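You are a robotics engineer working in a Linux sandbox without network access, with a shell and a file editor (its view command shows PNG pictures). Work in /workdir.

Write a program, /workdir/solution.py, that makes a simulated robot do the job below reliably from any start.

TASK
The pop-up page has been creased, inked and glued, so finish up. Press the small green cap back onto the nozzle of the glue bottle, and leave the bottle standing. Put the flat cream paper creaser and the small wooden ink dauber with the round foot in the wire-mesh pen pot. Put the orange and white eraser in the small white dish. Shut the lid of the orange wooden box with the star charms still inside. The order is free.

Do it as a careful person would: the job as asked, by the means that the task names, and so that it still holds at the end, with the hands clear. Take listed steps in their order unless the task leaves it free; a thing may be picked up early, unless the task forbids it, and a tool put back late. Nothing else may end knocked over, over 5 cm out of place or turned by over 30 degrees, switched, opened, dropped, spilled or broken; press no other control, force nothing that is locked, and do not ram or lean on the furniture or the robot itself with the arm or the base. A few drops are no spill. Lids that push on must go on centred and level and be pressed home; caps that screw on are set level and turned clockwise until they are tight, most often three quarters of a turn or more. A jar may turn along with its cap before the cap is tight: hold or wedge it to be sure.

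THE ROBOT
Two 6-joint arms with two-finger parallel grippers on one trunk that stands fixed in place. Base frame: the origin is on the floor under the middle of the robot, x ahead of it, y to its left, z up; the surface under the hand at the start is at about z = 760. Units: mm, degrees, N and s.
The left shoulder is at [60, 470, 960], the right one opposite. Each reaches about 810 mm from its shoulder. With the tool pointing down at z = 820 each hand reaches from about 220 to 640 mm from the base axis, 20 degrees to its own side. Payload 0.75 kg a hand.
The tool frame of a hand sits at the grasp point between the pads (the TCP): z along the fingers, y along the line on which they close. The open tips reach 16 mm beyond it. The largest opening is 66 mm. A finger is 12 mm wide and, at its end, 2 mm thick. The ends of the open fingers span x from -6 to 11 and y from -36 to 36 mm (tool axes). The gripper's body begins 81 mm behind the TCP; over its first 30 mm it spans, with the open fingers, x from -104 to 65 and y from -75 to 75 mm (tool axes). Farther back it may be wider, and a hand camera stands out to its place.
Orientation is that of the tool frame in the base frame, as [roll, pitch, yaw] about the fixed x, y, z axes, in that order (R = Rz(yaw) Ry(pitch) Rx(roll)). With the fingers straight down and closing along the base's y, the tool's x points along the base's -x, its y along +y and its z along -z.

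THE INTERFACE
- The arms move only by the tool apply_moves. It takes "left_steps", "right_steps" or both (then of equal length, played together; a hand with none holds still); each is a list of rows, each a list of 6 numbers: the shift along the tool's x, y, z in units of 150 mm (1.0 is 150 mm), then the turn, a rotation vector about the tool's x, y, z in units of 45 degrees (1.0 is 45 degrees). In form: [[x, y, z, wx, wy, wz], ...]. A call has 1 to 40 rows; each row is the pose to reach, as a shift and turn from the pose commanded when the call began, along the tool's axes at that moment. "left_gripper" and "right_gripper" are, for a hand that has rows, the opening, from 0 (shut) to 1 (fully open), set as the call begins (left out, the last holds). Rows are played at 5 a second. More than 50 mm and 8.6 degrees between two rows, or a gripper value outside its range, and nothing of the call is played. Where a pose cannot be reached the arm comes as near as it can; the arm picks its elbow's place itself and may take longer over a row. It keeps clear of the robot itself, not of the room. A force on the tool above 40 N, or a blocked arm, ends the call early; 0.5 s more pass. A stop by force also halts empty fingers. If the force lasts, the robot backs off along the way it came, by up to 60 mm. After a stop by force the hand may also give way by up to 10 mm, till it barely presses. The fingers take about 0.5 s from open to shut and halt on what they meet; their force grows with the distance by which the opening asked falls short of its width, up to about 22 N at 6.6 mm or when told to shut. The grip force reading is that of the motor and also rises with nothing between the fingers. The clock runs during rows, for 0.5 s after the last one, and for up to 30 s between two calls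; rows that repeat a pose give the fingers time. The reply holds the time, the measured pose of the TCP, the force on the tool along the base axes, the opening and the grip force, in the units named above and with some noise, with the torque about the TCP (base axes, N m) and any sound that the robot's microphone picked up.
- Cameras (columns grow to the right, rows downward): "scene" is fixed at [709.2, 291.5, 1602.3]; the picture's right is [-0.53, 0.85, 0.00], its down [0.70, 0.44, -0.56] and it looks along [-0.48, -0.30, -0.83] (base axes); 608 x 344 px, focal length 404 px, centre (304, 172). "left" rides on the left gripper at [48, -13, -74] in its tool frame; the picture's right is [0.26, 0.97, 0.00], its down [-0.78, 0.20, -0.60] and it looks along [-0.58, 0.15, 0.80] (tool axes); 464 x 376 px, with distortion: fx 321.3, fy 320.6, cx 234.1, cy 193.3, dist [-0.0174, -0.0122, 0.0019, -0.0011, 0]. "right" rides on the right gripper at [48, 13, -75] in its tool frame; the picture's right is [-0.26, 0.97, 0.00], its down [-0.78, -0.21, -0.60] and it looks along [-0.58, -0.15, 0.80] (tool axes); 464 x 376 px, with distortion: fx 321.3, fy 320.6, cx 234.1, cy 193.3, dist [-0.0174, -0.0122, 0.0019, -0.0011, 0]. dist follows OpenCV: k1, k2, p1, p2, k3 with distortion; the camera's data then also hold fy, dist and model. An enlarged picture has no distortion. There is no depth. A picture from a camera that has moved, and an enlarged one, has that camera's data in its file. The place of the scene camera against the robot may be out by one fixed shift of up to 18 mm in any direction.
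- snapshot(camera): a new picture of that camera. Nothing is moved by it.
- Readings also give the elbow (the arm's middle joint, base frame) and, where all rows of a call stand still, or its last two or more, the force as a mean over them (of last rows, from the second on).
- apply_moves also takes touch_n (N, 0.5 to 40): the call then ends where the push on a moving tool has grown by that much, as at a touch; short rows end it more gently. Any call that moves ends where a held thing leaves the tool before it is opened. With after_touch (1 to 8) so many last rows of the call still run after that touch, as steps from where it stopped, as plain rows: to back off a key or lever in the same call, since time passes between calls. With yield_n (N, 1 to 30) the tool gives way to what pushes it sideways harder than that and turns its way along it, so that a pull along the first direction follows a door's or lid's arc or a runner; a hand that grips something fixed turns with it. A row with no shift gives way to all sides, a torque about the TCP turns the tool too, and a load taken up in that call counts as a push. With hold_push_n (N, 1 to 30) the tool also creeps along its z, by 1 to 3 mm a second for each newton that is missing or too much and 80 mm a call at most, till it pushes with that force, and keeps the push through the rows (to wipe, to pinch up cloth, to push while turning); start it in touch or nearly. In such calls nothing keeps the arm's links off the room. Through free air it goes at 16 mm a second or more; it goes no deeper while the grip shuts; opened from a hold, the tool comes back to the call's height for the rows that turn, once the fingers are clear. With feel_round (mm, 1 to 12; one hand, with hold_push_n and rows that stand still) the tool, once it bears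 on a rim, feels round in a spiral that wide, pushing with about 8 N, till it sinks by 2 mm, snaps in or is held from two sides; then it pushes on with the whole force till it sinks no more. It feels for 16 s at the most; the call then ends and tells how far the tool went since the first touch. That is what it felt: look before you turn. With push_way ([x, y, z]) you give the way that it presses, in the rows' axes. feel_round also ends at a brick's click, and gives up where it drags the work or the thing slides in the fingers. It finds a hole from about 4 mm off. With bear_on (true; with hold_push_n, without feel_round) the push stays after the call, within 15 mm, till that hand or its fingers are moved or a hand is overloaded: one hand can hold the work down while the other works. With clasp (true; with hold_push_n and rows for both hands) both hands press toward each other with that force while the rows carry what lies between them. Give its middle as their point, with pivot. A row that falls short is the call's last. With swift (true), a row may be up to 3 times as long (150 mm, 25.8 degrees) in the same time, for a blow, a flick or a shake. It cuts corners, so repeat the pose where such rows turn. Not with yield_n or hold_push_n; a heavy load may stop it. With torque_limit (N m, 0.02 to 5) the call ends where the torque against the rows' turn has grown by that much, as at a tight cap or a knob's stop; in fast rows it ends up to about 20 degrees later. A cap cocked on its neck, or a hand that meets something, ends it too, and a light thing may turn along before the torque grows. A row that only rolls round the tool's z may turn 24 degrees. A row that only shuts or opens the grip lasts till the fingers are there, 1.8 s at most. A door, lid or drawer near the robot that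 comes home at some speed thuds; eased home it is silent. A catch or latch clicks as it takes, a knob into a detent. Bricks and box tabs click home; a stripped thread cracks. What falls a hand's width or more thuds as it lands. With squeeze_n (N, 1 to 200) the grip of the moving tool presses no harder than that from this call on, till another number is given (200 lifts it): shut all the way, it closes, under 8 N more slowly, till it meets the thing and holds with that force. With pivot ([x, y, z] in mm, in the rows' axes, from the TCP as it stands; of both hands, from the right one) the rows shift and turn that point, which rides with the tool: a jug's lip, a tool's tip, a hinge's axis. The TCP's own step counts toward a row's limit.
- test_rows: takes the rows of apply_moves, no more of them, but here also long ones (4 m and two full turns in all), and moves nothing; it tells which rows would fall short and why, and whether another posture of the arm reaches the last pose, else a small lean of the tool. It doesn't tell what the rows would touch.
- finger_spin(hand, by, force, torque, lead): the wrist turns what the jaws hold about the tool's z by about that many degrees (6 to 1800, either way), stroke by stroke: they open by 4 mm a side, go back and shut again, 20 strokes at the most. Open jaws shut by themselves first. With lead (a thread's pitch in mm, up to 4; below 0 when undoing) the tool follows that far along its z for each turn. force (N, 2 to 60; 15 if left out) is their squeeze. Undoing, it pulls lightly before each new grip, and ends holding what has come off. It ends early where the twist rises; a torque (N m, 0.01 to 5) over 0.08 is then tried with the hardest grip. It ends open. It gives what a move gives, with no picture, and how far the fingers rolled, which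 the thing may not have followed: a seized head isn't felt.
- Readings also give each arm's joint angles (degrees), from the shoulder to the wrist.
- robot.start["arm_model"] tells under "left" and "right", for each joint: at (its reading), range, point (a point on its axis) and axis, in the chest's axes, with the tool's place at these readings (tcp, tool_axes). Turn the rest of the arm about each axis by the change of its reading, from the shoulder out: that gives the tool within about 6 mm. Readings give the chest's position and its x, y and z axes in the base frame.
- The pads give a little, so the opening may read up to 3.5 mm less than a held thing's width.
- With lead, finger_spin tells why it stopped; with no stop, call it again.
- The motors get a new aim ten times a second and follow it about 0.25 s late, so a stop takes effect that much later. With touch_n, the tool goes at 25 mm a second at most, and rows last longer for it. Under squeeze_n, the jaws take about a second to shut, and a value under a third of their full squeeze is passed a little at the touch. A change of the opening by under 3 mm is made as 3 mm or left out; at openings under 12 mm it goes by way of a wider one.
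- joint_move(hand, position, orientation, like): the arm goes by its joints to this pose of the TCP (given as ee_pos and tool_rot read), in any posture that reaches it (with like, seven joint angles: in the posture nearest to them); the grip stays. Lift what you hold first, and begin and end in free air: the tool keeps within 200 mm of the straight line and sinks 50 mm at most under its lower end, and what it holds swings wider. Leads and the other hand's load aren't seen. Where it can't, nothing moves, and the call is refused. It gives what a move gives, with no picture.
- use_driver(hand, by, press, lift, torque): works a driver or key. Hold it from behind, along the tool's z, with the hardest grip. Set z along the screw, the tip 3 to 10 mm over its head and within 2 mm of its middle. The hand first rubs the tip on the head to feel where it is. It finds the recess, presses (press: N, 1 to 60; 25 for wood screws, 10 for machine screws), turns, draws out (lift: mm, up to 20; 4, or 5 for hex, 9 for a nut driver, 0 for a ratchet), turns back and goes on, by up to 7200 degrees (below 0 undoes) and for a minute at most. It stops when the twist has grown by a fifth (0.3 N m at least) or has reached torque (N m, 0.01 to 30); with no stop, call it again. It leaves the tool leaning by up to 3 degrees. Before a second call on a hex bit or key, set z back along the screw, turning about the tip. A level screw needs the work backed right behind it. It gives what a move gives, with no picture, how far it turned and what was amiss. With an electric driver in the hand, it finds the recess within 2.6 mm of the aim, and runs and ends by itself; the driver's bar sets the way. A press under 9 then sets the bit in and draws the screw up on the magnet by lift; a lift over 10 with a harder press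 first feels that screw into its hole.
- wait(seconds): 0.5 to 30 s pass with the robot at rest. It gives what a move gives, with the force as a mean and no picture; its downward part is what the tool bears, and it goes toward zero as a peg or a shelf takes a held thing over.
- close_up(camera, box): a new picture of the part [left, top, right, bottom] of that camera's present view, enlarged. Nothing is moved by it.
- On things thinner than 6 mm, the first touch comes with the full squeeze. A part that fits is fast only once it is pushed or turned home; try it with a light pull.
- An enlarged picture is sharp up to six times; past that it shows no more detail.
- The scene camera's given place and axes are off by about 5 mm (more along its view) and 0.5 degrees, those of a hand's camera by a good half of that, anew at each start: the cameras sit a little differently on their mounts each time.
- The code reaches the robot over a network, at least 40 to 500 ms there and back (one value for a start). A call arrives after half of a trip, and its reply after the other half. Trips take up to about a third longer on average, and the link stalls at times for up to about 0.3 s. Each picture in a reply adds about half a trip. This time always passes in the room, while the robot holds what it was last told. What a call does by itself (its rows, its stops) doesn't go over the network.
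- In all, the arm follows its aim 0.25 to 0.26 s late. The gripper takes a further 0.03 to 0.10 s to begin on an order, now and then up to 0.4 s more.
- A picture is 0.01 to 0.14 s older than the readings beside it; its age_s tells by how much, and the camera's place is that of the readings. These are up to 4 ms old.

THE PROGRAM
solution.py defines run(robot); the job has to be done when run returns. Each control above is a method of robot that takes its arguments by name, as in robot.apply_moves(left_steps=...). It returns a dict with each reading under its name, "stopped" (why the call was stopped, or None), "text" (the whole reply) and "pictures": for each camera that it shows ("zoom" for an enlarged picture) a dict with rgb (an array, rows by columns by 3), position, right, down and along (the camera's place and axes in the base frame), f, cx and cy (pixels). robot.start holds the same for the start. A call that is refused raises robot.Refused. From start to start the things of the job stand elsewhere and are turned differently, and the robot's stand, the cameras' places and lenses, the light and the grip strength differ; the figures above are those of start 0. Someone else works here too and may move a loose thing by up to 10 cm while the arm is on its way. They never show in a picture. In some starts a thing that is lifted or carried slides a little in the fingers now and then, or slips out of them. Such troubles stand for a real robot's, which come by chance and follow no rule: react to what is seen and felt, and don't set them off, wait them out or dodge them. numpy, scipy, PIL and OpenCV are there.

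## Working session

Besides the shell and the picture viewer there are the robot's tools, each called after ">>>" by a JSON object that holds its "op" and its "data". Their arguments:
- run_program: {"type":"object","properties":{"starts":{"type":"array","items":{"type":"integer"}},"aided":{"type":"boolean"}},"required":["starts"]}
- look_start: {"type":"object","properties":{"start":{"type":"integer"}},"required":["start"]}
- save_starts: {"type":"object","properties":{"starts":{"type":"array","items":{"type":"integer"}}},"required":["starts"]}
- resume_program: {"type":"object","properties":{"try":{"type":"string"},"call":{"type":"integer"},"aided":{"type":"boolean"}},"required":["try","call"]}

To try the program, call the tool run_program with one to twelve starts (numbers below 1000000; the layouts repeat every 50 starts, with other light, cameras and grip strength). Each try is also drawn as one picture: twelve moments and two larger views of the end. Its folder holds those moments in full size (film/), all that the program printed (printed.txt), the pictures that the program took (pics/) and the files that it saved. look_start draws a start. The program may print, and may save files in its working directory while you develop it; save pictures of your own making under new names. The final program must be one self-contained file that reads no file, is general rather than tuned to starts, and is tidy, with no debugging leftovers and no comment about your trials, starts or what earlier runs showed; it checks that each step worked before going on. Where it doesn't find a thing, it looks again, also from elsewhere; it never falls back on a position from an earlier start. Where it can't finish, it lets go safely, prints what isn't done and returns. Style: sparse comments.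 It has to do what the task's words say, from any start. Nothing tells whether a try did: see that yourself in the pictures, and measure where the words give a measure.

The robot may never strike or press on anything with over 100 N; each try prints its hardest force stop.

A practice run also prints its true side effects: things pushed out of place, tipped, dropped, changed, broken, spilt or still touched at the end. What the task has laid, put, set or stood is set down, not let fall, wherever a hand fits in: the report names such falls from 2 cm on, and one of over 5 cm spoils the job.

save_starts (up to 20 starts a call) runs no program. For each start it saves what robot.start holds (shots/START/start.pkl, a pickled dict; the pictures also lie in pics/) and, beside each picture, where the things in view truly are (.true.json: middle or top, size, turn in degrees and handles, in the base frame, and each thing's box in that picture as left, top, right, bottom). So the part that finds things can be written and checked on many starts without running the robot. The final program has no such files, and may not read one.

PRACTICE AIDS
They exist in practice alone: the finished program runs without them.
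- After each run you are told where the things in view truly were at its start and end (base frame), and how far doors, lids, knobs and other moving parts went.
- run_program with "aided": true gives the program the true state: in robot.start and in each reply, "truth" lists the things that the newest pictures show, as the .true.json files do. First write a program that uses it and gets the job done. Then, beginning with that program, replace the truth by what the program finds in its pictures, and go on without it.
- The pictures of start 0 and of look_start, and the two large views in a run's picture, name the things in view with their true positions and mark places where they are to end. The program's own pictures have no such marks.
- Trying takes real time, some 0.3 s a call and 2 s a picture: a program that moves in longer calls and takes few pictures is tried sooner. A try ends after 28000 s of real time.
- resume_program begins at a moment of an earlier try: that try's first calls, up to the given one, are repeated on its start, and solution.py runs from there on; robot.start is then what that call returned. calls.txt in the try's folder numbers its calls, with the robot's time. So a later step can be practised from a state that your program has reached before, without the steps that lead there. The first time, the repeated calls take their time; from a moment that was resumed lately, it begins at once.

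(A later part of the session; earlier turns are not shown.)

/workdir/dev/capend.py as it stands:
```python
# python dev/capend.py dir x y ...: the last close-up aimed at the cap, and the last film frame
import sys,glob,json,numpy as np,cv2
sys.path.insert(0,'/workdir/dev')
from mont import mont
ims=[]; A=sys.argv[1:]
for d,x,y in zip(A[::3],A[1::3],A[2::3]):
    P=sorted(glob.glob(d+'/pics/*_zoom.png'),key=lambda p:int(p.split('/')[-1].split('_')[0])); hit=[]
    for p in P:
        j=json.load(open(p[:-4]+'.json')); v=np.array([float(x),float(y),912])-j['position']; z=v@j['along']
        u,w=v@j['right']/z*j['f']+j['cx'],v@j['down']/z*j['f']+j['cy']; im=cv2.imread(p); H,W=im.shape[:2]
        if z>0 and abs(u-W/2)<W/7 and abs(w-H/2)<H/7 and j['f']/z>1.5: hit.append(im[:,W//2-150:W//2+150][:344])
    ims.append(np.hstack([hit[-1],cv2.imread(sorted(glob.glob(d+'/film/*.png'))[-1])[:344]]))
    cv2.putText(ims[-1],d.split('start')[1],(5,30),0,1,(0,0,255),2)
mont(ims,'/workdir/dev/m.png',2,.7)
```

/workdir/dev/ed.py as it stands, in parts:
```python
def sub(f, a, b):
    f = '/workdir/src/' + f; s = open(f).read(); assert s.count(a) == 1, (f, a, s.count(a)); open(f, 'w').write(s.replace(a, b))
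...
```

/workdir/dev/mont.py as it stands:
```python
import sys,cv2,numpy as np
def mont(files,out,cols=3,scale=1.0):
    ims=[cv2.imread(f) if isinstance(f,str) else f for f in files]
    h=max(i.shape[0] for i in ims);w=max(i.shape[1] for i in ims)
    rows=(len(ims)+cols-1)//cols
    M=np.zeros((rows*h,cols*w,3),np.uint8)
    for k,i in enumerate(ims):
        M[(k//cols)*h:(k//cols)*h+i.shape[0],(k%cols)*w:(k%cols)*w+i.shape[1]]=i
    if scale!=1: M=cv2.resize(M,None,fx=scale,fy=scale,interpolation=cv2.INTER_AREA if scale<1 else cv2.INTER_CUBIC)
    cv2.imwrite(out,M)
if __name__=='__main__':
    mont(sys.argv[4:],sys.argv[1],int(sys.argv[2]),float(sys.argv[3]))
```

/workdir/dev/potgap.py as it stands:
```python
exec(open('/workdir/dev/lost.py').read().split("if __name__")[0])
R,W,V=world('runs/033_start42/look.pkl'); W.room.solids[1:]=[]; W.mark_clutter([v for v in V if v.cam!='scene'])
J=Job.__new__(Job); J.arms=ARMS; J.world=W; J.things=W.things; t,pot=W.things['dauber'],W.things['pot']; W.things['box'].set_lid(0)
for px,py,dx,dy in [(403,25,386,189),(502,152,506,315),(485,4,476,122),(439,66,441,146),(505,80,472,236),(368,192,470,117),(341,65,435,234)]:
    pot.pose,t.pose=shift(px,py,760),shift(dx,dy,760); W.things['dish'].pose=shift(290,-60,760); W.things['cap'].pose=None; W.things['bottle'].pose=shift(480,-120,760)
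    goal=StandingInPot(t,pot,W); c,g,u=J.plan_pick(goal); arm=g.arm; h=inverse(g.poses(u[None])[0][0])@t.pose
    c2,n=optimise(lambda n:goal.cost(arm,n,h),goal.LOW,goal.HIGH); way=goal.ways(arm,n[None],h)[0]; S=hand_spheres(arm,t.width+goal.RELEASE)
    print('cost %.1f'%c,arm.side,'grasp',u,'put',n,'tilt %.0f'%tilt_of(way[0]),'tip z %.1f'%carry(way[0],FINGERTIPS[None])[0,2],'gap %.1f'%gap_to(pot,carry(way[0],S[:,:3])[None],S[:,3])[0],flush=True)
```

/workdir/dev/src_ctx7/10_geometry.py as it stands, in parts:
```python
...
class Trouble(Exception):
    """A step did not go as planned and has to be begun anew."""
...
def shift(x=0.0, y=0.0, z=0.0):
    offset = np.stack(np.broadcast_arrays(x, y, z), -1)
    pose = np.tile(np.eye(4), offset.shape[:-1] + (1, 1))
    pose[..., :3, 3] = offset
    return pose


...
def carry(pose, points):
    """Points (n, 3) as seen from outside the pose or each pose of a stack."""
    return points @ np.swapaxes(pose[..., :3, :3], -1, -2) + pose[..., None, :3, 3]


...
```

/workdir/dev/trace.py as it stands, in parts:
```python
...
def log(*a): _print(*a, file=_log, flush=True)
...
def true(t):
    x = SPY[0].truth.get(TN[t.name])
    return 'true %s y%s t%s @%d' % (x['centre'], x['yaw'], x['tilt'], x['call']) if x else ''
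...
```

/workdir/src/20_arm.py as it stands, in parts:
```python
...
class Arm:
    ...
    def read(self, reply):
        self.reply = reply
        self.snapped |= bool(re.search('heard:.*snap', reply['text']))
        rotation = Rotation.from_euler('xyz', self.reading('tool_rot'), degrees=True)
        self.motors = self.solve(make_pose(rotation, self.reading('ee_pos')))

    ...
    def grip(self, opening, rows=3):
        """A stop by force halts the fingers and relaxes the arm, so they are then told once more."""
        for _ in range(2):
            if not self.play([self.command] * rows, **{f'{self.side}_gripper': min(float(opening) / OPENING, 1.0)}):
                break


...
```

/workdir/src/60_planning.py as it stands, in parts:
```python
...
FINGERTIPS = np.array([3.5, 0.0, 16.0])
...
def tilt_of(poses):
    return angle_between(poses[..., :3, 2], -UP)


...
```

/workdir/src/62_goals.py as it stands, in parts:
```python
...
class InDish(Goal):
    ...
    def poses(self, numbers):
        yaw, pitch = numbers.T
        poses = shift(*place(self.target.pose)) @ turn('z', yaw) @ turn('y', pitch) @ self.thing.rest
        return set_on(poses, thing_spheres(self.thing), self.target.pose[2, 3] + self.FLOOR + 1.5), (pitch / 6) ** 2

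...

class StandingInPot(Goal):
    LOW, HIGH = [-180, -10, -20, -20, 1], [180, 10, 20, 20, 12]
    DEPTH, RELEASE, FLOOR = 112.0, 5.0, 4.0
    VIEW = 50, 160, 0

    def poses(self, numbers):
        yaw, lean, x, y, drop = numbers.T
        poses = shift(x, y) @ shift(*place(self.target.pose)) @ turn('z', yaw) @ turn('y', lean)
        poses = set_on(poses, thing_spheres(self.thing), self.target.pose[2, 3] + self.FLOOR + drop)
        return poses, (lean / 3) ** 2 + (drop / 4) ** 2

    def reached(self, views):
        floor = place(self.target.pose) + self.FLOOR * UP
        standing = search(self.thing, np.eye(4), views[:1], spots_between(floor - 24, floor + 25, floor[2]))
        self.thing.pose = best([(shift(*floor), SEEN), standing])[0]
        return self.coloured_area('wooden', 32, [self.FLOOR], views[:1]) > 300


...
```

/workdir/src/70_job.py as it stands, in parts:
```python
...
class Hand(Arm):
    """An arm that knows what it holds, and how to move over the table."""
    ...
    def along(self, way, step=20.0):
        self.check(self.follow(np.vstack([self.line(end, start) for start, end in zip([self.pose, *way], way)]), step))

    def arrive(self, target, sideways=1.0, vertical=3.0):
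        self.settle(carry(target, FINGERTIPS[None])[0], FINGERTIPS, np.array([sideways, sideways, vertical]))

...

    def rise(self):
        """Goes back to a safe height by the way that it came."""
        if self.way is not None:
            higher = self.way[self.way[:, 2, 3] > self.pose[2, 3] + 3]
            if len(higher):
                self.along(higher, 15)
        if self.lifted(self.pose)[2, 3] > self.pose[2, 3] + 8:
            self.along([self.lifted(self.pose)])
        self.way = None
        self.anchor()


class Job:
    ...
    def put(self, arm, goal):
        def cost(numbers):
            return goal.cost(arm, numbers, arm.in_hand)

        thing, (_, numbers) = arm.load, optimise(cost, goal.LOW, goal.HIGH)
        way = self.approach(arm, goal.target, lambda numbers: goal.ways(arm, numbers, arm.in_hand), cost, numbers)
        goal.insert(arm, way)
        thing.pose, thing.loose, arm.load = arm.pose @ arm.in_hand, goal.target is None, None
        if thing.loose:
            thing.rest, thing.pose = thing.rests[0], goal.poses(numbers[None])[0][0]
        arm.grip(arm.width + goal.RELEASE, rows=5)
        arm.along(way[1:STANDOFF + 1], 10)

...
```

```bash
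cd /workdir && python3 - <<'E'
exec(open('dev/ed.py').read())
sub('62_goals.py', """class StandingInPot(Goal):
    LOW, HIGH = [-180, -10, -20, -20, 1], [180, 10, 20, 20, 12]
""", """class StandingInPot(Goal):
    \"\"\"The fingers widen toward the hand and have room to open only while the foot is still a little above the floor.\"\"\"

    LOW, HIGH = [-180, -10, -20, -20, 10], [180, 10, 20, 20, 13]
""")
sub('62_goals.py', """        return poses, (lean / 3) ** 2 + (drop / 4) ** 2

""", """        return poses, (lean / 3) ** 2 + ((drop - 10) / 3) ** 2

    def insert(self, arm, way):
        super().insert(arm, way)
        arm.arrive(way[0], 1.5, 2)

""")
sub('70_job.py', """    def rise(self):
""", """    def release(self, play):
        \"\"\"Fingers that are wedged in something would lift it, so they give way and open higher up.\"\"\"
        opening = self.width + play
        for _ in range(5):
            self.grip(opening, rows=5)
            if self.width > opening - 0.7:
                self.load = None
                return
            self.grip(self.width - 4)
            self.along([shift(z=5) @ self.pose], 5)
        raise Trouble('the fingers cannot open')

    def rise(self):
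""")
sub('70_job.py', """        thing.pose, thing.loose, arm.load = arm.pose @ arm.in_hand, goal.target is None, None
        if thing.loose:
            thing.rest, thing.pose = thing.rests[0], goal.poses(numbers[None])[0][0]
        arm.grip(arm.width + goal.RELEASE, rows=5)
""", """        arm.release(goal.RELEASE)
        thing.pose, thing.loose = arm.pose @ arm.in_hand, goal.target is None
        if thing.loose:
            thing.rest, thing.pose = thing.rests[0], goal.poses(numbers[None])[0][0]
""")
E
cat >> dev/trace.py <<'E'

_rel = Hand.release
def rel(self, play):
    w, n, t = self.width, self.robot.n, self.load; z = carry(self.pose, FINGERTIPS[None])[0, 2]
    self.robot.close_up(camera='scene', box=[0, 0, 608, 344]); before = true(t); _rel(self, play)
    log('RELEASE', t.name, 'calls', self.robot.n - n - 1, 'short %.1f' % (w + play - self.width), 'tip z %.1f' % z, 'tilt %.0f' % tilt_of(self.pose), before)
Hand.release = rel
E
cat > dev/deep.py <<'E'


# dev only: takes the dauber too deep into the pot, so that the fingers wedge
_ins = StandingInPot.insert
def ins(self, arm, way):
    _ins(self, arm, way); arm.along([shift(z=-12) @ way[0]], 5)
StandingInPot.insert = ins
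_tasks = Job.tasks
Job.tasks = lambda self: {k: v for k, v in _tasks(self).items() if 'dauber' in k}
E
export OMP_NUM_THREADS=1 OPENBLAS_NUM_THREADS=1; python3 dev/potgap.py; dev/build.sh dev/trace.py dev/deep.py
```

```text
cost 2.3 left grasp [-177.4    7.4   -0.1    1. ] put [93.   0.2  0.7 -3.2 11.5] tilt 8 tip z 832.5 gap 10.0
cost 2.3 left grasp [-6.9  7.4 -0.   1. ] put [ 8.  -0.9  4.9  0.4 11.3] tilt 8 tip z 832.5 gap 10.0
cost 6.3 left grasp [ 2.7 22.2  0.   0.9] put [-53.2  -2.9   8.3 -10.9  11.4] tilt 25 tip z 833.0 gap 8.0
cost 2.6 left grasp [-107.8    8.6   -0.     1. ] put [29.8 -0.2  1.2 -3.6 11. ] tilt 9 tip z 832.0 gap 9.7
cost 3.1 left grasp [-29.9  17.   -0.    0.9] put [-36.2   0.5   3.4  -8.7  10.8] tilt 17 tip z 831.2 gap 9.1
cost 2.5 left grasp [-33.    7.7   0.1   0.9] put [120.8  -0.7  -0.2   4.6  11. ] tilt 8 tip z 832.0 gap 9.7
cost 2.4 left grasp [23.6  4.9  0.1  1. ] put [-111.7   -0.6   -0.8   -2.2   11.4] tilt 6 tip z 832.6 gap 10.1
```

>>> {"op": "run_program", "data": {"starts": [49,64,77], "aided": true}}

```text
start 49: the program ran to its end; ended at 267 s after 128 calls; force stops 0; side effects: none; picture: runs/041_start49/film.png
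truly, at the start (base frame, mm): eraser middle [300.0, -229.0, 766.0], turned 178.0 degrees; trinket dish middle [274.0, 19.0, 773.0], turned -3.0 degrees; glue bottle middle [332.0, -171.0, 845.0], turned -52.0 degrees; ink dauber middle [386.0, 189.0, 795.0], turned -69.0 degrees; pen pot middle [403.0, 25.0, 809.0], turned -22.0 degrees; trinket box lid middle [480.0, -280.0, 821.0], turned to 110.0 degrees (shut 0.0, open 110.0); bone folder middle [287.0, 190.0, 763.0], turned 81.0 degrees; wooden trinket box middle [430.0, -280.0, 774.0], turned -90.0 degrees; star charm middle [423.0, -310.0, 765.0], turned -41.0 degrees; glue cap middle [450.0, -80.0, 771.0], turned -90.0 degrees; star charm middle [422.0, -252.0, 765.0], turned -81.0 degrees; star charm middle [438.0, -281.0, 765.0], turned -61.0 degrees; sailing boat chipboard shape middle [548.0, -17.0, 775.0], turned -90.0 degrees; seahorse chipboard shape middle [560.0, 49.0, 775.0], turned -90.0 degrees; lighthouse chipboard shape middle [562.0, 20.0, 775.0], turned -90.0 degrees; kelp sticker middle [543.0, -204.0, 774.0], its own corners [[529.0, -175.0, 774.0], [529.0, -232.0, 774.0], [557.0, -232.0, 774.0], [557.0, -175.0, 774.0]], 100% lying open
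truly, at the end (base frame, mm): eraser middle [300.0, -229.0, 766.0], turned 178.0 degrees; trinket dish middle [274.0, 19.0, 773.0], turned -3.0 degrees; glue bottle middle [332.0, -171.0, 845.0], turned -52.0 degrees; ink dauber middle [406.0, 23.0, 799.0], turned 77.0 degrees; pen pot middle [402.0, 24.0, 809.0], turned -22.0 degrees; trinket box lid middle [480.0, -280.0, 821.0], turned to 110.0 degrees (shut 0.0, open 110.0); bone folder middle [287.0, 190.0, 763.0], turned 81.0 degrees; wooden trinket box middle [430.0, -280.0, 774.0], turned -90.0 degrees; star charm middle [422.0, -252.0, 765.0], turned -81.0 degrees
truly, parts that move: trinket box lid turns from 0 (shut) to 110 (open) degrees: 110 at the start, 110 to 110 on the way, 110 at the end; journal cover turns from 0 (shut) to 190 (open) degrees: -0 at the start, -0 to -0 on the way, -0 at the end; first journal insert turns from 0 (shut) to 180 (open) degrees: -0 at the start, -0 to -0 on the way, -0 at the end; second journal insert turns from 0 (shut) to 175 (open) degrees: -0 at the start, -0 to -0 on the way, -0 at the end; third journal insert turns from 0 (shut) to 160 (open) degrees: -0 at the start, -0 to -0 on the way, -0 at the end
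All done.

start 64: the program ran to its end; ended at 225 s after 130 calls; force stops 0; side effects: none; picture: runs/041_start64/film.png
truly, at the start (base frame, mm): eraser middle [299.0, -173.0, 766.0], turned 19.0 degrees; trinket dish middle [281.0, -22.0, 773.0], turned -116.0 degrees; glue bottle middle [419.0, -188.0, 845.0], turned 179.0 degrees; ink dauber middle [473.0, 145.0, 795.0], turned -20.0 degrees; pen pot middle [448.0, 34.0, 809.0], turned 82.0 degrees; trinket box lid middle [480.0, -280.0, 821.0], turned to 110.0 degrees (shut 0.0, open 110.0); bone folder middle [354.0, 142.0, 763.0], turned 101.0 degrees; glue cap middle [450.0, -80.0, 771.0], turned -90.0 degrees; star charm middle [422.0, -252.0, 765.0], turned -81.0 degrees; wooden trinket box middle [430.0, -280.0, 774.0], turned -90.0 degrees; star charm middle [439.0, -281.0, 765.0], turned -61.0 degrees; sailing boat chipboard shape middle [548.0, -17.0, 775.0], turned -90.0 degrees; star charm middle [423.0, -310.0, 765.0], turned -41.0 degrees; seahorse chipboard shape middle [560.0, 49.0, 775.0], turned -90.0 degrees; lighthouse chipboard shape middle [562.0, 20.0, 775.0], turned -90.0 degrees; kelp chipboard shape middle [550.0, -60.0, 775.0], turned -90.0 degrees
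truly, at the end (base frame, mm): eraser middle [299.0, -173.0, 766.0], turned 19.0 degrees; trinket dish middle [281.0, -22.0, 773.0], turned -116.0 degrees; glue bottle middle [419.0, -188.0, 845.0], turned 179.0 degrees; ink dauber middle [456.0, 30.0, 799.0], turned 42.0 degrees; pen pot middle [447.0, 35.0, 809.0], turned 82.0 degrees; trinket box lid middle [480.0, -280.0, 821.0], turned to 110.0 degrees (shut 0.0, open 110.0); bone folder middle [354.0, 142.0, 763.0], turned 101.0 degrees; star charm middle [423.0, -310.0, 765.0], turned -41.0 degrees; wooden trinket box middle [430.0, -280.0, 774.0], turned -90.0 degrees; star charm middle [439.0, -281.0, 765.0], turned -61.0 degrees
truly, parts that move: trinket box lid turns from 0 (shut) to 110 (open) degrees: 110 at the start, 110 to 110 on the way, 110 at the end; journal cover turns from 0 (shut) to 190 (open) degrees: -0 at the start, -0 to -0 on the way, -0 at the end; first journal insert turns from 0 (shut) to 180 (open) degrees: -0 at the start, -0 to -0 on the way, -0 at the end; second journal insert turns from 0 (shut) to 175 (open) degrees: -0 at the start, -0 to -0 on the way, -0 at the end; third journal insert turns from 0 (shut) to 160 (open) degrees: -0 at the start, -0 to -0 on the way, -0 at the end
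All done.

start 77: the program ran to its end; ended at 237 s after 127 calls; force stops 0; side effects: none; picture: runs/041_start77/film.png
truly, at the start (base frame, mm): eraser middle [268.0, -253.0, 766.0], turned -134.0 degrees; trinket dish middle [300.0, -69.0, 773.0], turned -115.0 degrees; glue bottle middle [455.0, -130.0, 845.0], turned 79.0 degrees; ink dauber middle [360.0, 237.0, 795.0], turned 44.0 degrees; pen pot middle [448.0, 13.0, 809.0], turned 162.0 degrees; trinket box lid middle [480.0, -280.0, 821.0], turned to 110.0 degrees (shut 0.0, open 110.0); bone folder middle [416.0, 133.0, 763.0], turned 33.0 degrees; star charm middle [422.0, -252.0, 765.0], turned -81.0 degrees; wooden trinket box middle [430.0, -280.0, 774.0], turned -90.0 degrees; star charm middle [438.0, -281.0, 765.0], turned -61.0 degrees; star charm middle [423.0, -310.0, 765.0], turned -41.0 degrees; glue cap middle [450.0, -80.0, 771.0], turned -90.0 degrees; kelp sticker middle [543.0, -204.0, 774.0], its own corners [[529.0, -175.0, 774.0], [529.0, -232.0, 774.0], [557.0, -232.0, 774.0], [557.0, -175.0, 774.0]], 100% lying open; fair winds sticker middle [576.0, -204.0, 774.0], its own corners [[564.0, -175.0, 774.0], [564.0, -232.0, 774.0], [588.0, -232.0, 774.0], [588.0, -175.0, 774.0]], 100% lying open; starfish sticker middle [571.0, -142.0, 774.0], its own corners [[551.0, -116.0, 774.0], [551.0, -168.0, 774.0], [601.0, -168.0, 774.0], [601.0, -116.0, 774.0]], 100% lying open; kelp chipboard shape middle [550.0, -61.0, 775.0], turned -90.0 degrees
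truly, at the end (base frame, mm): eraser middle [268.0, -253.0, 766.0], turned -134.0 degrees; trinket dish middle [300.0, -69.0, 773.0], turned -115.0 degrees; glue bottle middle [455.0, -130.0, 845.0], turned 79.0 degrees; ink dauber middle [457.0, 7.0, 799.0], turned 145.0 degrees; pen pot middle [448.0, 14.0, 809.0], turned 162.0 degrees; trinket box lid middle [480.0, -280.0, 821.0], turned to 110.0 degrees (shut 0.0, open 110.0); bone folder middle [416.0, 133.0, 763.0], turned 33.0 degrees; star charm middle [423.0, -310.0, 765.0], turned -41.0 degrees; wooden trinket box middle [430.0, -280.0, 774.0], turned -90.0 degrees; star charm middle [438.0, -281.0, 765.0], turned -61.0 degrees; star charm middle [422.0, -252.0, 765.0], turned -81.0 degrees
truly, parts that move: trinket box lid turns from 0 (shut) to 110 (open) degrees: 110 at the start, 110 to 110 on the way, 110 at the end; journal cover turns from 0 (shut) to 190 (open) degrees: -0 at the start, -0 to -0 on the way, -0 at the end; first journal insert turns from 0 (shut) to 180 (open) degrees: -0 at the start, -0 to -0 on the way, -0 at the end; second journal insert turns from 0 (shut) to 175 (open) degrees: -0 at the start, -0 to -0 on the way, -0 at the end; third journal insert turns from 0 (shut) to 160 (open) degrees: -0 at the start, -0 to -0 on the way, -0 at the end
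All done.
```

```bash
cd /workdir; grep RELEASE runs/041_start*/trace.txt; cat dev/build.sh; wc -l src/*.py; cat dev/deep.py
```

```text
runs/041_start49/trace.txt:RELEASE dauber calls 4 short -0.7 tip z 821.3 tilt 9 true [406.0, 25.0, 799.0] y75.0 t0 @117
runs/041_start64/trace.txt:RELEASE dauber calls 1 short 0.6 tip z 820.9 tilt 15 true [458.0, 28.0, 799.0] y42.0 t1 @122
runs/041_start77/trace.txt:RELEASE dauber calls 4 short -0.5 tip z 820.5 tilt 20 true [458.0, 3.0, 800.0] y139.0 t4 @116
#!/bin/sh
cd /workdir; cat src/*.py "$@" > solution.py; python3 -c "import ast;ast.parse(open('solution.py').read())"
   90 src/10_geometry.py
  224 src/20_arm.py
   81 src/30_camera.py
  184 src/40_calibration.py
  133 src/50_things.py
  185 src/55_seeing.py
  212 src/60_planning.py
  140 src/62_goals.py
  195 src/65_world.py
  295 src/70_job.py
 1739 total


# dev only: takes the dauber too deep into the pot, so that the fingers wedge
_ins = StandingInPot.insert
def ins(self, arm, way):
    _ins(self, arm, way); arm.along([shift(z=-12) @ way[0]], 5)
StandingInPot.insert = ins
_tasks = Job.tasks
Job.tasks = lambda self: {k: v for k, v in _tasks(self).items() if 'dauber' in k}
```

```bash
cd /workdir; python3 dev/capend.py runs/037_start48 445 -95
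```

```text
(no output)
```

View /workdir/dev/m.png

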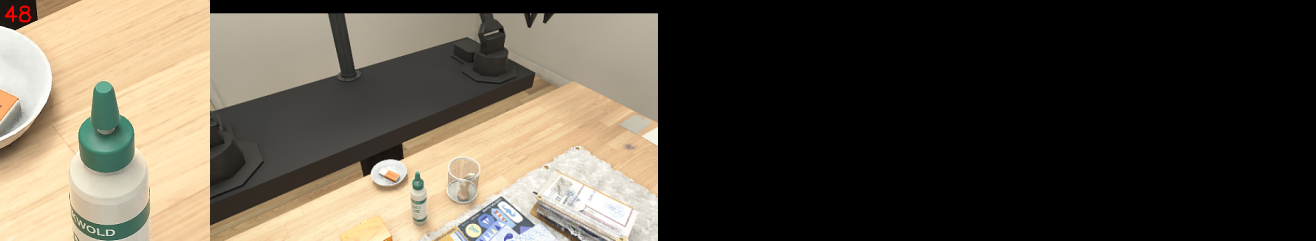

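```bash
cd /workdir; cat src/20_arm.py src/62_goals.py
```

```text
# ---------------------------------------------------------------- arms

OPENING = 66.0
SCATTER = np.array([0.08, 0.2, 0.15, 0.1, 0.1, 0.1])
STIFFNESS = np.array([43.0, 265, 227, 10, 37, 10])  # N m a radian


class Arm:
    """One arm. The motors read the joint angles less self.offsets; self.flaws bend the arm a little more."""

    def __init__(self, robot, side):
        self.robot, self.side = robot, side
        self.sign = 1 if side == 'left' else -1
        model = robot.start['arm_model'][side]
        points = np.array(model['point']) + robot.start['chest position']
        tool = make_pose(Rotation.from_matrix(np.transpose(model['tool_axes'])),
                         np.add(model['tcp'], robot.start['chest position']))
        self.shoulder = points[1]
        self.lengths = norm(np.diff([points[1], points[3], points[5], place(tool)], axis=0))
        self.motors = self.solve(tool)
        self.limits = self._limits(model)
        self.command, self.command_known = self.motors.copy(), False
        self.offsets, self.flaws = np.zeros(6), np.zeros(self.flaw_basis(self.motors).shape[1])
        self.camera = Camera(robot, self)
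        self.reply, self.snapped = robot.start, False

    def _limits(self, model):
        joints = [0, 1, 3, 4, 5, 6]
        axes = [frame[:3, k] for frame, k in zip(self.frames(self.motors), (2, 1, 1, 0, 1, 0))]
        sense = np.sign(np.sum(axes * np.array(model['axis'])[joints], axis=1))
        ends = np.array(model['range'])[joints] - np.array(model['at'])[joints, None]
        limits = np.sort(self.motors[:, None] + sense[:, None] * ends) + [6, -6]
        # Keep off the stretched elbow and the straight wrist.
        limits[2, 0], limits[4, 0] = 24, 14
        return limits

    def frames(self, q):
        q = np.moveaxis(q, -1, 0)
        waist = shift(*self.shoulder) @ turn('z', q[0])
        upper = waist @ turn('y', q[1])
        elbow = upper @ shift(self.lengths[0]) @ turn('y', q[2])
        forearm = elbow @ turn('x', q[3])
        wrist = forearm @ shift(self.lengths[1]) @ turn('y', q[4])
        return waist, upper, elbow, forearm, wrist, wrist @ turn('x', q[5])

    def forward(self, q):
        return self.frames(q)[5] @ shift(self.lengths[2]) @ turn('y', 90)

    def solve(self, pose):
        a, b, c = self.lengths
        d = place(pose) - c * pose[..., :3, 2] - self.shoulder
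        waist = np.arctan2(d[..., 1], d[..., 0])
        elbow = np.arccos(np.clip((norm(d) ** 2 - a * a - b * b) / (2 * a * b), -1, 1))
        upper = -np.arctan2(d[..., 2], norm(d[..., :2])) - np.arctan2(b * np.sin(elbow), a + b * np.cos(elbow))
        m = turn('y', -np.degrees(upper + elbow)) @ turn('z', -np.degrees(waist)) @ pose @ turn('y', -90)
        return np.degrees(np.stack([waist, upper, elbow, np.arctan2(m[..., 1, 0], -m[..., 2, 0]),
                                    np.arccos(np.clip(m[..., 0, 0], -1, 1)),
                                    np.arctan2(m[..., 0, 1], m[..., 0, 2])], -1))

    def flaw_basis(self, q):
        """How likely faults of the links and gears shift and turn the tool, one in each column."""
        columns, tool = [], inverse(self.forward(q))
        for frame, angle in zip(tool @ self.frames(q), np.radians(q)):
            axes = frame[:3, :3]
            shifts = np.vstack([axes, np.zeros((3, 3))])
            turns = np.vstack([np.radians(np.cross(place(frame), axes.T)).T, axes])
            fault = np.hstack([0.5 * shifts, 0.15 * turns])
            columns += [fault, fault * np.sin(angle), fault * np.cos(angle)]
        return np.hstack(columns)

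    def flaw(self, q):
        return nudge(self.flaw_basis(q) @ self.flaws)

    def joints_for(self, pose):
        return self.solve(pose @ inverse(self.flaw(self.solve(pose))))

    def leeway(self, q):
        """Degrees left to the nearest joint limit."""
        motors = q - self.offsets
        return np.minimum(motors - self.limits[:, 0], self.limits[:, 1] - motors).min(-1)

    @property
    def joints(self):
        return self.motors + self.offsets

    @property
    def pose(self):
        return self.forward(self.joints) @ self.flaw(self.joints)

    @property
    def width(self):
        return self.reading('width')

    def reading(self, name):
        return np.array(self.reply[f'{self.side}_{name}'], float)

    def read(self, reply):
        self.reply = reply
        self.snapped |= bool(re.search('heard:.*snap', reply['text']))
        rotation = Rotation.from_euler('xyz', self.reading('tool_rot'), degrees=True)
        self.motors = self.solve(make_pose(rotation, self.reading('ee_pos')))

    def anchor(self):
        """Rows are steps from the commanded pose, which only a joint move makes known. Needs free air."""
        if not self.command_known:
            pose = self.forward(self.motors)
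            angles = Rotation.from_matrix(pose[:3, :3]).as_euler('xyz', degrees=True)
            self.command, self.command_known = self.motors.copy(), True
            self.read(self.robot.joint_move(hand=self.side, position=place(pose).tolist(), orientation=angles.tolist(),
                                            like=self.reading('joint angles').tolist()))

    def play(self, commands, **options):
        """Plays rows of motor angles. Returns why they were cut short, if they were."""
        commands = self._within_step_limits(commands)
        for first in range(0, len(commands), 40):
            part = np.array(commands[first:first + 40])
            steps = inverse(self.forward(self.command)) @ self.forward(part)
            rows = [(as_vector(step) / np.repeat([150, 45], 3)).tolist() for step in steps]
            reply = self.robot.apply_moves(**{f'{self.side}_steps': rows}, **options)
            self.read(reply)
            stopped = reply['stopped'] or ('out of reach' if 'approached as far as' in reply['text'] else None)
            if stopped:
                self.command, self.command_known = self.motors.copy(), False
                return stopped
            self.command = part[-1]
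        return None

    def _within_step_limits(self, commands):
        rows = []
        for before, row in zip([self.command, *commands], commands):
            step = as_vector(inverse(self.forward(before)) @ self.forward(row))
            rows.extend(subdivide(np.array([before, row]), int(max(norm(step[:3]) / 44, norm(step[3:]) / 7.6)) + 1)[1:])
        return rows

    def friction(self, q):
        """How far the command has to lead each joint to turn it backward, and forward."""
        reach = norm((place(self.frames(q)[4]) - self.shoulder)[:2])
        return (-np.array([0.13, 0.35 + reach / 230, 0.68, 0.17, 0.27, 0.17]),
                np.array([0.13, 0.0, 0.08, 0.15, 0.27, 0.17]))

    def follow(self, path, step=30.0, **options):
        """Moves through joint angles, leading each joint by the lag that its friction causes."""
        fine = subdivide(np.vstack([self.joints, path]), 40)
        poses = self.forward(fine)
        spans = np.maximum(norm(np.diff(place(poses), axis=0)) / step,
                           norm(np.diff(poses[:, :3, :3], axis=0).reshape(-1, 9)) / 0.15)
        progress = np.r_[0, np.cumsum(spans)]
        count = int(progress[-1]) + 1
        # The last rows of a long move are shorter, so that the arm does not overshoot.
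        marks = np.arange(1, count + 1) if count < 3 else np.r_[1:count, count - 0.4, count - 0.1, count]
        rows = np.stack([np.interp(marks * progress[-1] / count, progress, joint) for joint in fine.T], -1)
        lag, commands = self.command - self.motors, []
        for before, row in zip([self.joints, *rows], rows):
            lag = np.clip(lag + 25 * (row - before), *self.friction(row))
            commands.append(row - self.offsets + lag)
        return self.play(commands, **options)

    def line(self, target, start=None):
        """Joint angles along the straight way to the target."""
        start = self.pose if start is None else start
        way = as_vector(inverse(start) @ target)
        count = int(max(norm(way[:3]) / 10, norm(way[3:]) / 5)) + 1
        return np.array([self.joints_for(start @ nudge(way * k / count)) for k in range(1, count + 1)])

    def jacobian(self, point):
        """Millimetres by which a point of the tool moves for each degree of each joint."""
        points = carry(self.forward(self.joints + 0.01 * np.eye(7, 6)), point[None])[:, 0]
        return (points[:6] - points[6]).T / 0.01

    def settle(self, goal, point, slack, tries=6):
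        """Brings a point of the tool to within the slack of the goal, in each axis, as the readings tell.

        A joint that moves stops a little off its aim, so only as few joints move as are worth it.
        """
        for _ in range(tries):
            error, slopes = (goal - carry(self.pose, point[None])[0]) / slack, self.jacobian(point) / np.reshape(slack, (-1, 1))
            if norm(error) < 1:
                break
            choices = []
            for moving in itertools.product((0, 1), (0, 1), (0, 1), (0, 1), (0, 1), [0]):
                own = slopes * moving
                step = np.linalg.solve(own.T @ own + np.diag([0.1, 0.1, 0.1, 2, 2, 2]), own.T @ error)
                choices.append((error @ (error - own @ step) + np.sum((own * SCATTER) ** 2), step))
            wanted = min(choices, key=lambda choice: choice[0])[1]
            if not wanted.any():
                break
            lag, (backward, forward) = self.command - self.motors, self.friction(self.joints)
            lag = np.select([wanted > 0, wanted < 0], [np.maximum(lag, forward - 0.1), np.minimum(lag, backward + 0.1)], lag)
            self.play([self.motors + wanted + np.clip(lag, backward - 0.4, forward + 0.4)] * 3)

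    def height(self, point):
        return carry(self.pose, point[None])[0, 2]

    def sink(self, point, height):
        """Lowers a point of the tool with the shoulder alone, so that friction keeps the other joints in place."""
        depth = max(self.height(point) - height, 0)
        commands = np.tile(self.motors + np.mean(self.friction(self.joints), 0), (int(depth / 2.5) + 1, 1))
        commands[:, 1] = self.motors[1] - np.linspace(0, depth, len(commands) + 1)[1:] / self.jacobian(point)[2, 1]
        return self.play(commands)

    def press(self, pose, point, forces, enough=lambda: False):
        """Pushes a point of the tool down with each force in turn, keeps the soft joints from yielding sideways, and eases off."""
        lead = self.command - self.motors
        for force in [*forces, 0]:
            if force and enough():
                continue
            wanted = self.joints_for(shift(z=self.height(point) - carry(pose, point[None])[0, 2]) @ pose)
            lead += 0.6 * (wanted - self.joints)
            torques = -force * np.degrees(self.jacobian(point)[2]) / 1000
            if self.play([wanted - self.offsets + lead + np.degrees(torques / STIFFNESS)] * 2):
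                break

    def grip(self, opening, rows=3):
        """A stop by force halts the fingers and relaxes the arm, so they are then told once more."""
        for _ in range(2):
            if not self.play([self.command] * rows, **{f'{self.side}_gripper': min(float(opening) / OPENING, 1.0)}):
                break


def subdivide(corners, parts):
    marks = np.linspace(0, len(corners) - 1, (len(corners) - 1) * parts + 1)
    return np.stack([np.interp(marks, np.arange(len(corners)), column) for column in corners.T], -1)


# ---------------------------------------------------------------- where things go

class Goal:
    """Places for a thing. A subclass gives the bounds of its numbers, and the thing's poses with their costs."""

    DEPTH, RELEASE, CARE = 40.0, 12.0, 0.2
    VIEW = 15, 140, 0  # height, span and slant of the look that checks the result

    def __init__(self, thing, target, world):
        self.thing, self.target, self.world, self.done = thing, target, world, False

    def direction(self, poses):
        return np.broadcast_to(UP, place(poses).shape)

    def obstacles(self):
        return self.world.obstacles(self.thing)

    def ways(self, arm, numbers, in_hand):
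        poses = self.poses(numbers)[0]
        tools = poses @ inverse(in_hand)
        bottom = np.minimum(lowest(tools, hand_spheres(arm, self.thing.width)), lowest(poses, thing_spheres(self.thing)))
        return way_out(arm, tools, self.DEPTH * self.direction(poses), bottom)

    def cost(self, arm, numbers, in_hand):
        ways = self.ways(arm, numbers, in_hand)
        standoff = ways[:, STANDOFF]
        return (risk(arm, ways, self.thing.width + self.RELEASE, self.obstacles(), (self.thing, in_hand, 2))
                + self.CARE * blindness(arm, standoff, place(standoff @ in_hand), self.world.scene)
                + self.poses(numbers)[1] + (tilt_of(standoff) / 30) ** 2)

    def insert(self, arm, way):
        arm.arrive(way[STANDOFF], 2, 5)
        arm.along(way[STANDOFF - 1:0:-1], 10)
        arm.arrive(way[1], 2, 4)
        target = self.target
        if target and self.world.is_gone(target, self.world.pictures(arm, target.middle, target.size + 250)):
            raise Trouble(f'the {target.name} has been moved')
        arm.along(way[:1], 5)

    def coloured_area(self, colour, radius, heights, views):
        """The most square millimetres of the colour that one view shows in one level over the target."""
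        x, y = grid(*[np.arange(-radius, radius, 2)] * 2)
        disc = np.c_[x, y, 0 * x][np.hypot(x, y) < radius] + place(self.target.pose)
        return 4 * max(has_colour(colour, disc + UP * height, [view], 0.7).sum() for height in heights for view in views)


class InDish(Goal):
    LOW, HIGH = [-180, -25], [180, 25]
    FLOOR = 5.0

    def poses(self, numbers):
        yaw, pitch = numbers.T
        poses = shift(*place(self.target.pose)) @ turn('z', yaw) @ turn('y', pitch) @ self.thing.rest
        return set_on(poses, thing_spheres(self.thing), self.target.pose[2, 3] + self.FLOOR + 1.5), (pitch / 6) ** 2

    def reached(self, views):
        self.thing.pose = shift(z=self.FLOOR) @ self.target.pose
        return self.coloured_area('orange', 44, [10, 16, 22], views) > 200


class StandingInPot(Goal):
    """The fingers widen toward the hand and have room to open only while the foot is still a little above the floor."""

    LOW, HIGH = [-180, -10, -20, -20, 10], [180, 10, 20, 20, 13]
    DEPTH, RELEASE, FLOOR = 112.0, 5.0, 4.0
    VIEW = 50, 160, 0

    def poses(self, numbers):
        yaw, lean, x, y, drop = numbers.T
        poses = shift(x, y) @ shift(*place(self.target.pose)) @ turn('z', yaw) @ turn('y', lean)
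        poses = set_on(poses, thing_spheres(self.thing), self.target.pose[2, 3] + self.FLOOR + drop)
        return poses, (lean / 3) ** 2 + ((drop - 10) / 3) ** 2

    def insert(self, arm, way):
        super().insert(arm, way)
        arm.arrive(way[0], 1.5, 2)

    def reached(self, views):
        floor = place(self.target.pose) + self.FLOOR * UP
        standing = search(self.thing, np.eye(4), views[:1], spots_between(floor - 24, floor + 25, floor[2]))
        self.thing.pose = best([(shift(*floor), SEEN), standing])[0]
        return self.coloured_area('wooden', 32, [self.FLOOR], views[:1]) > 300


class LeaningInPot(Goal):
    LOW, HIGH = [-180, -25, -32, -32], [180, 25, 32, 32]
    DEPTH, FLOOR = 120.0, 4.0
    VIEW = 70, 160, 0

    def direction(self, poses):
        return poses[..., :3, 0]

    def poses(self, numbers):
        yaw, lean, x, y = numbers.T
        poses = shift(x, y) @ shift(*place(self.target.pose)) @ turn('z', yaw) @ turn('y', lean - 90) @ shift(75, 0, -3)
        return set_on(poses, thing_spheres(self.thing), self.target.pose[2, 3] + self.FLOOR + 3), 0.0

    def reached(self, views):
        """Seen from above, a thing that leans in the pot hides a stretch of the grey rim."""
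        heading, radius = grid(np.arange(0, 360, 2), np.arange(37, 43, 0.7))
        rim = place(self.target.pose @ turn('z', heading) @ shift(radius, 0, 98))
        tints = sample(features(views[0], 0)[0], views[0].project(rim)[None], -5)
        warmth = tints[0, :, :2].sum(1).reshape(180, -1).min(1)
        self.thing.pose = self.target.pose @ turn('z', 2.0 * warmth.argmax()) @ shift(-35, 0, self.FLOOR) @ turn('y', -54) @ shift(75)
        return np.sum(warmth > np.median(warmth) + 0.055) > 2


class OnNozzle(Goal):
    LOW, HIGH = [-180], [180]
    DEPTH, CARE, SEAT = 32.0, 1.0, 152.0
    VIEW = 150, 110, 45

    def poses(self, numbers):
        return shift(*place(self.target.pose) + self.SEAT * UP) @ turn('z', numbers[:, 0]), 0.0

    def obstacles(self):
        return self.world.obstacles(self.thing, self.target)

    def insert(self, arm, way):
        arm.press_home(way[0], place(arm.in_hand), self.DEPTH, 14)

    def reached(self, views):
        self.thing.pose, fit = refine(self.thing.parts, self.poses(np.zeros((1, 1)))[0][0], views)
        return fit > 2 * SEEN


class Aside(Goal):
    """A free spot between the arms, from which the thing can be taken anew."""

    LOW, HIGH = [-180, 0, -330], [180, 1, 330]

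    def __init__(self, thing, world):
        super().__init__(thing, None, world)

    def poses(self, numbers):
        yaw, x, y = numbers.T
        x = np.interp(x, [0, 1], self.world.bare + [self.thing.size / 2 + 20, -30])
        return shift(x, y, TABLE + 1) @ turn('z', yaw) @ self.thing.rests[0], ((x - 330) / 60) ** 2 + (y / 70) ** 2
```

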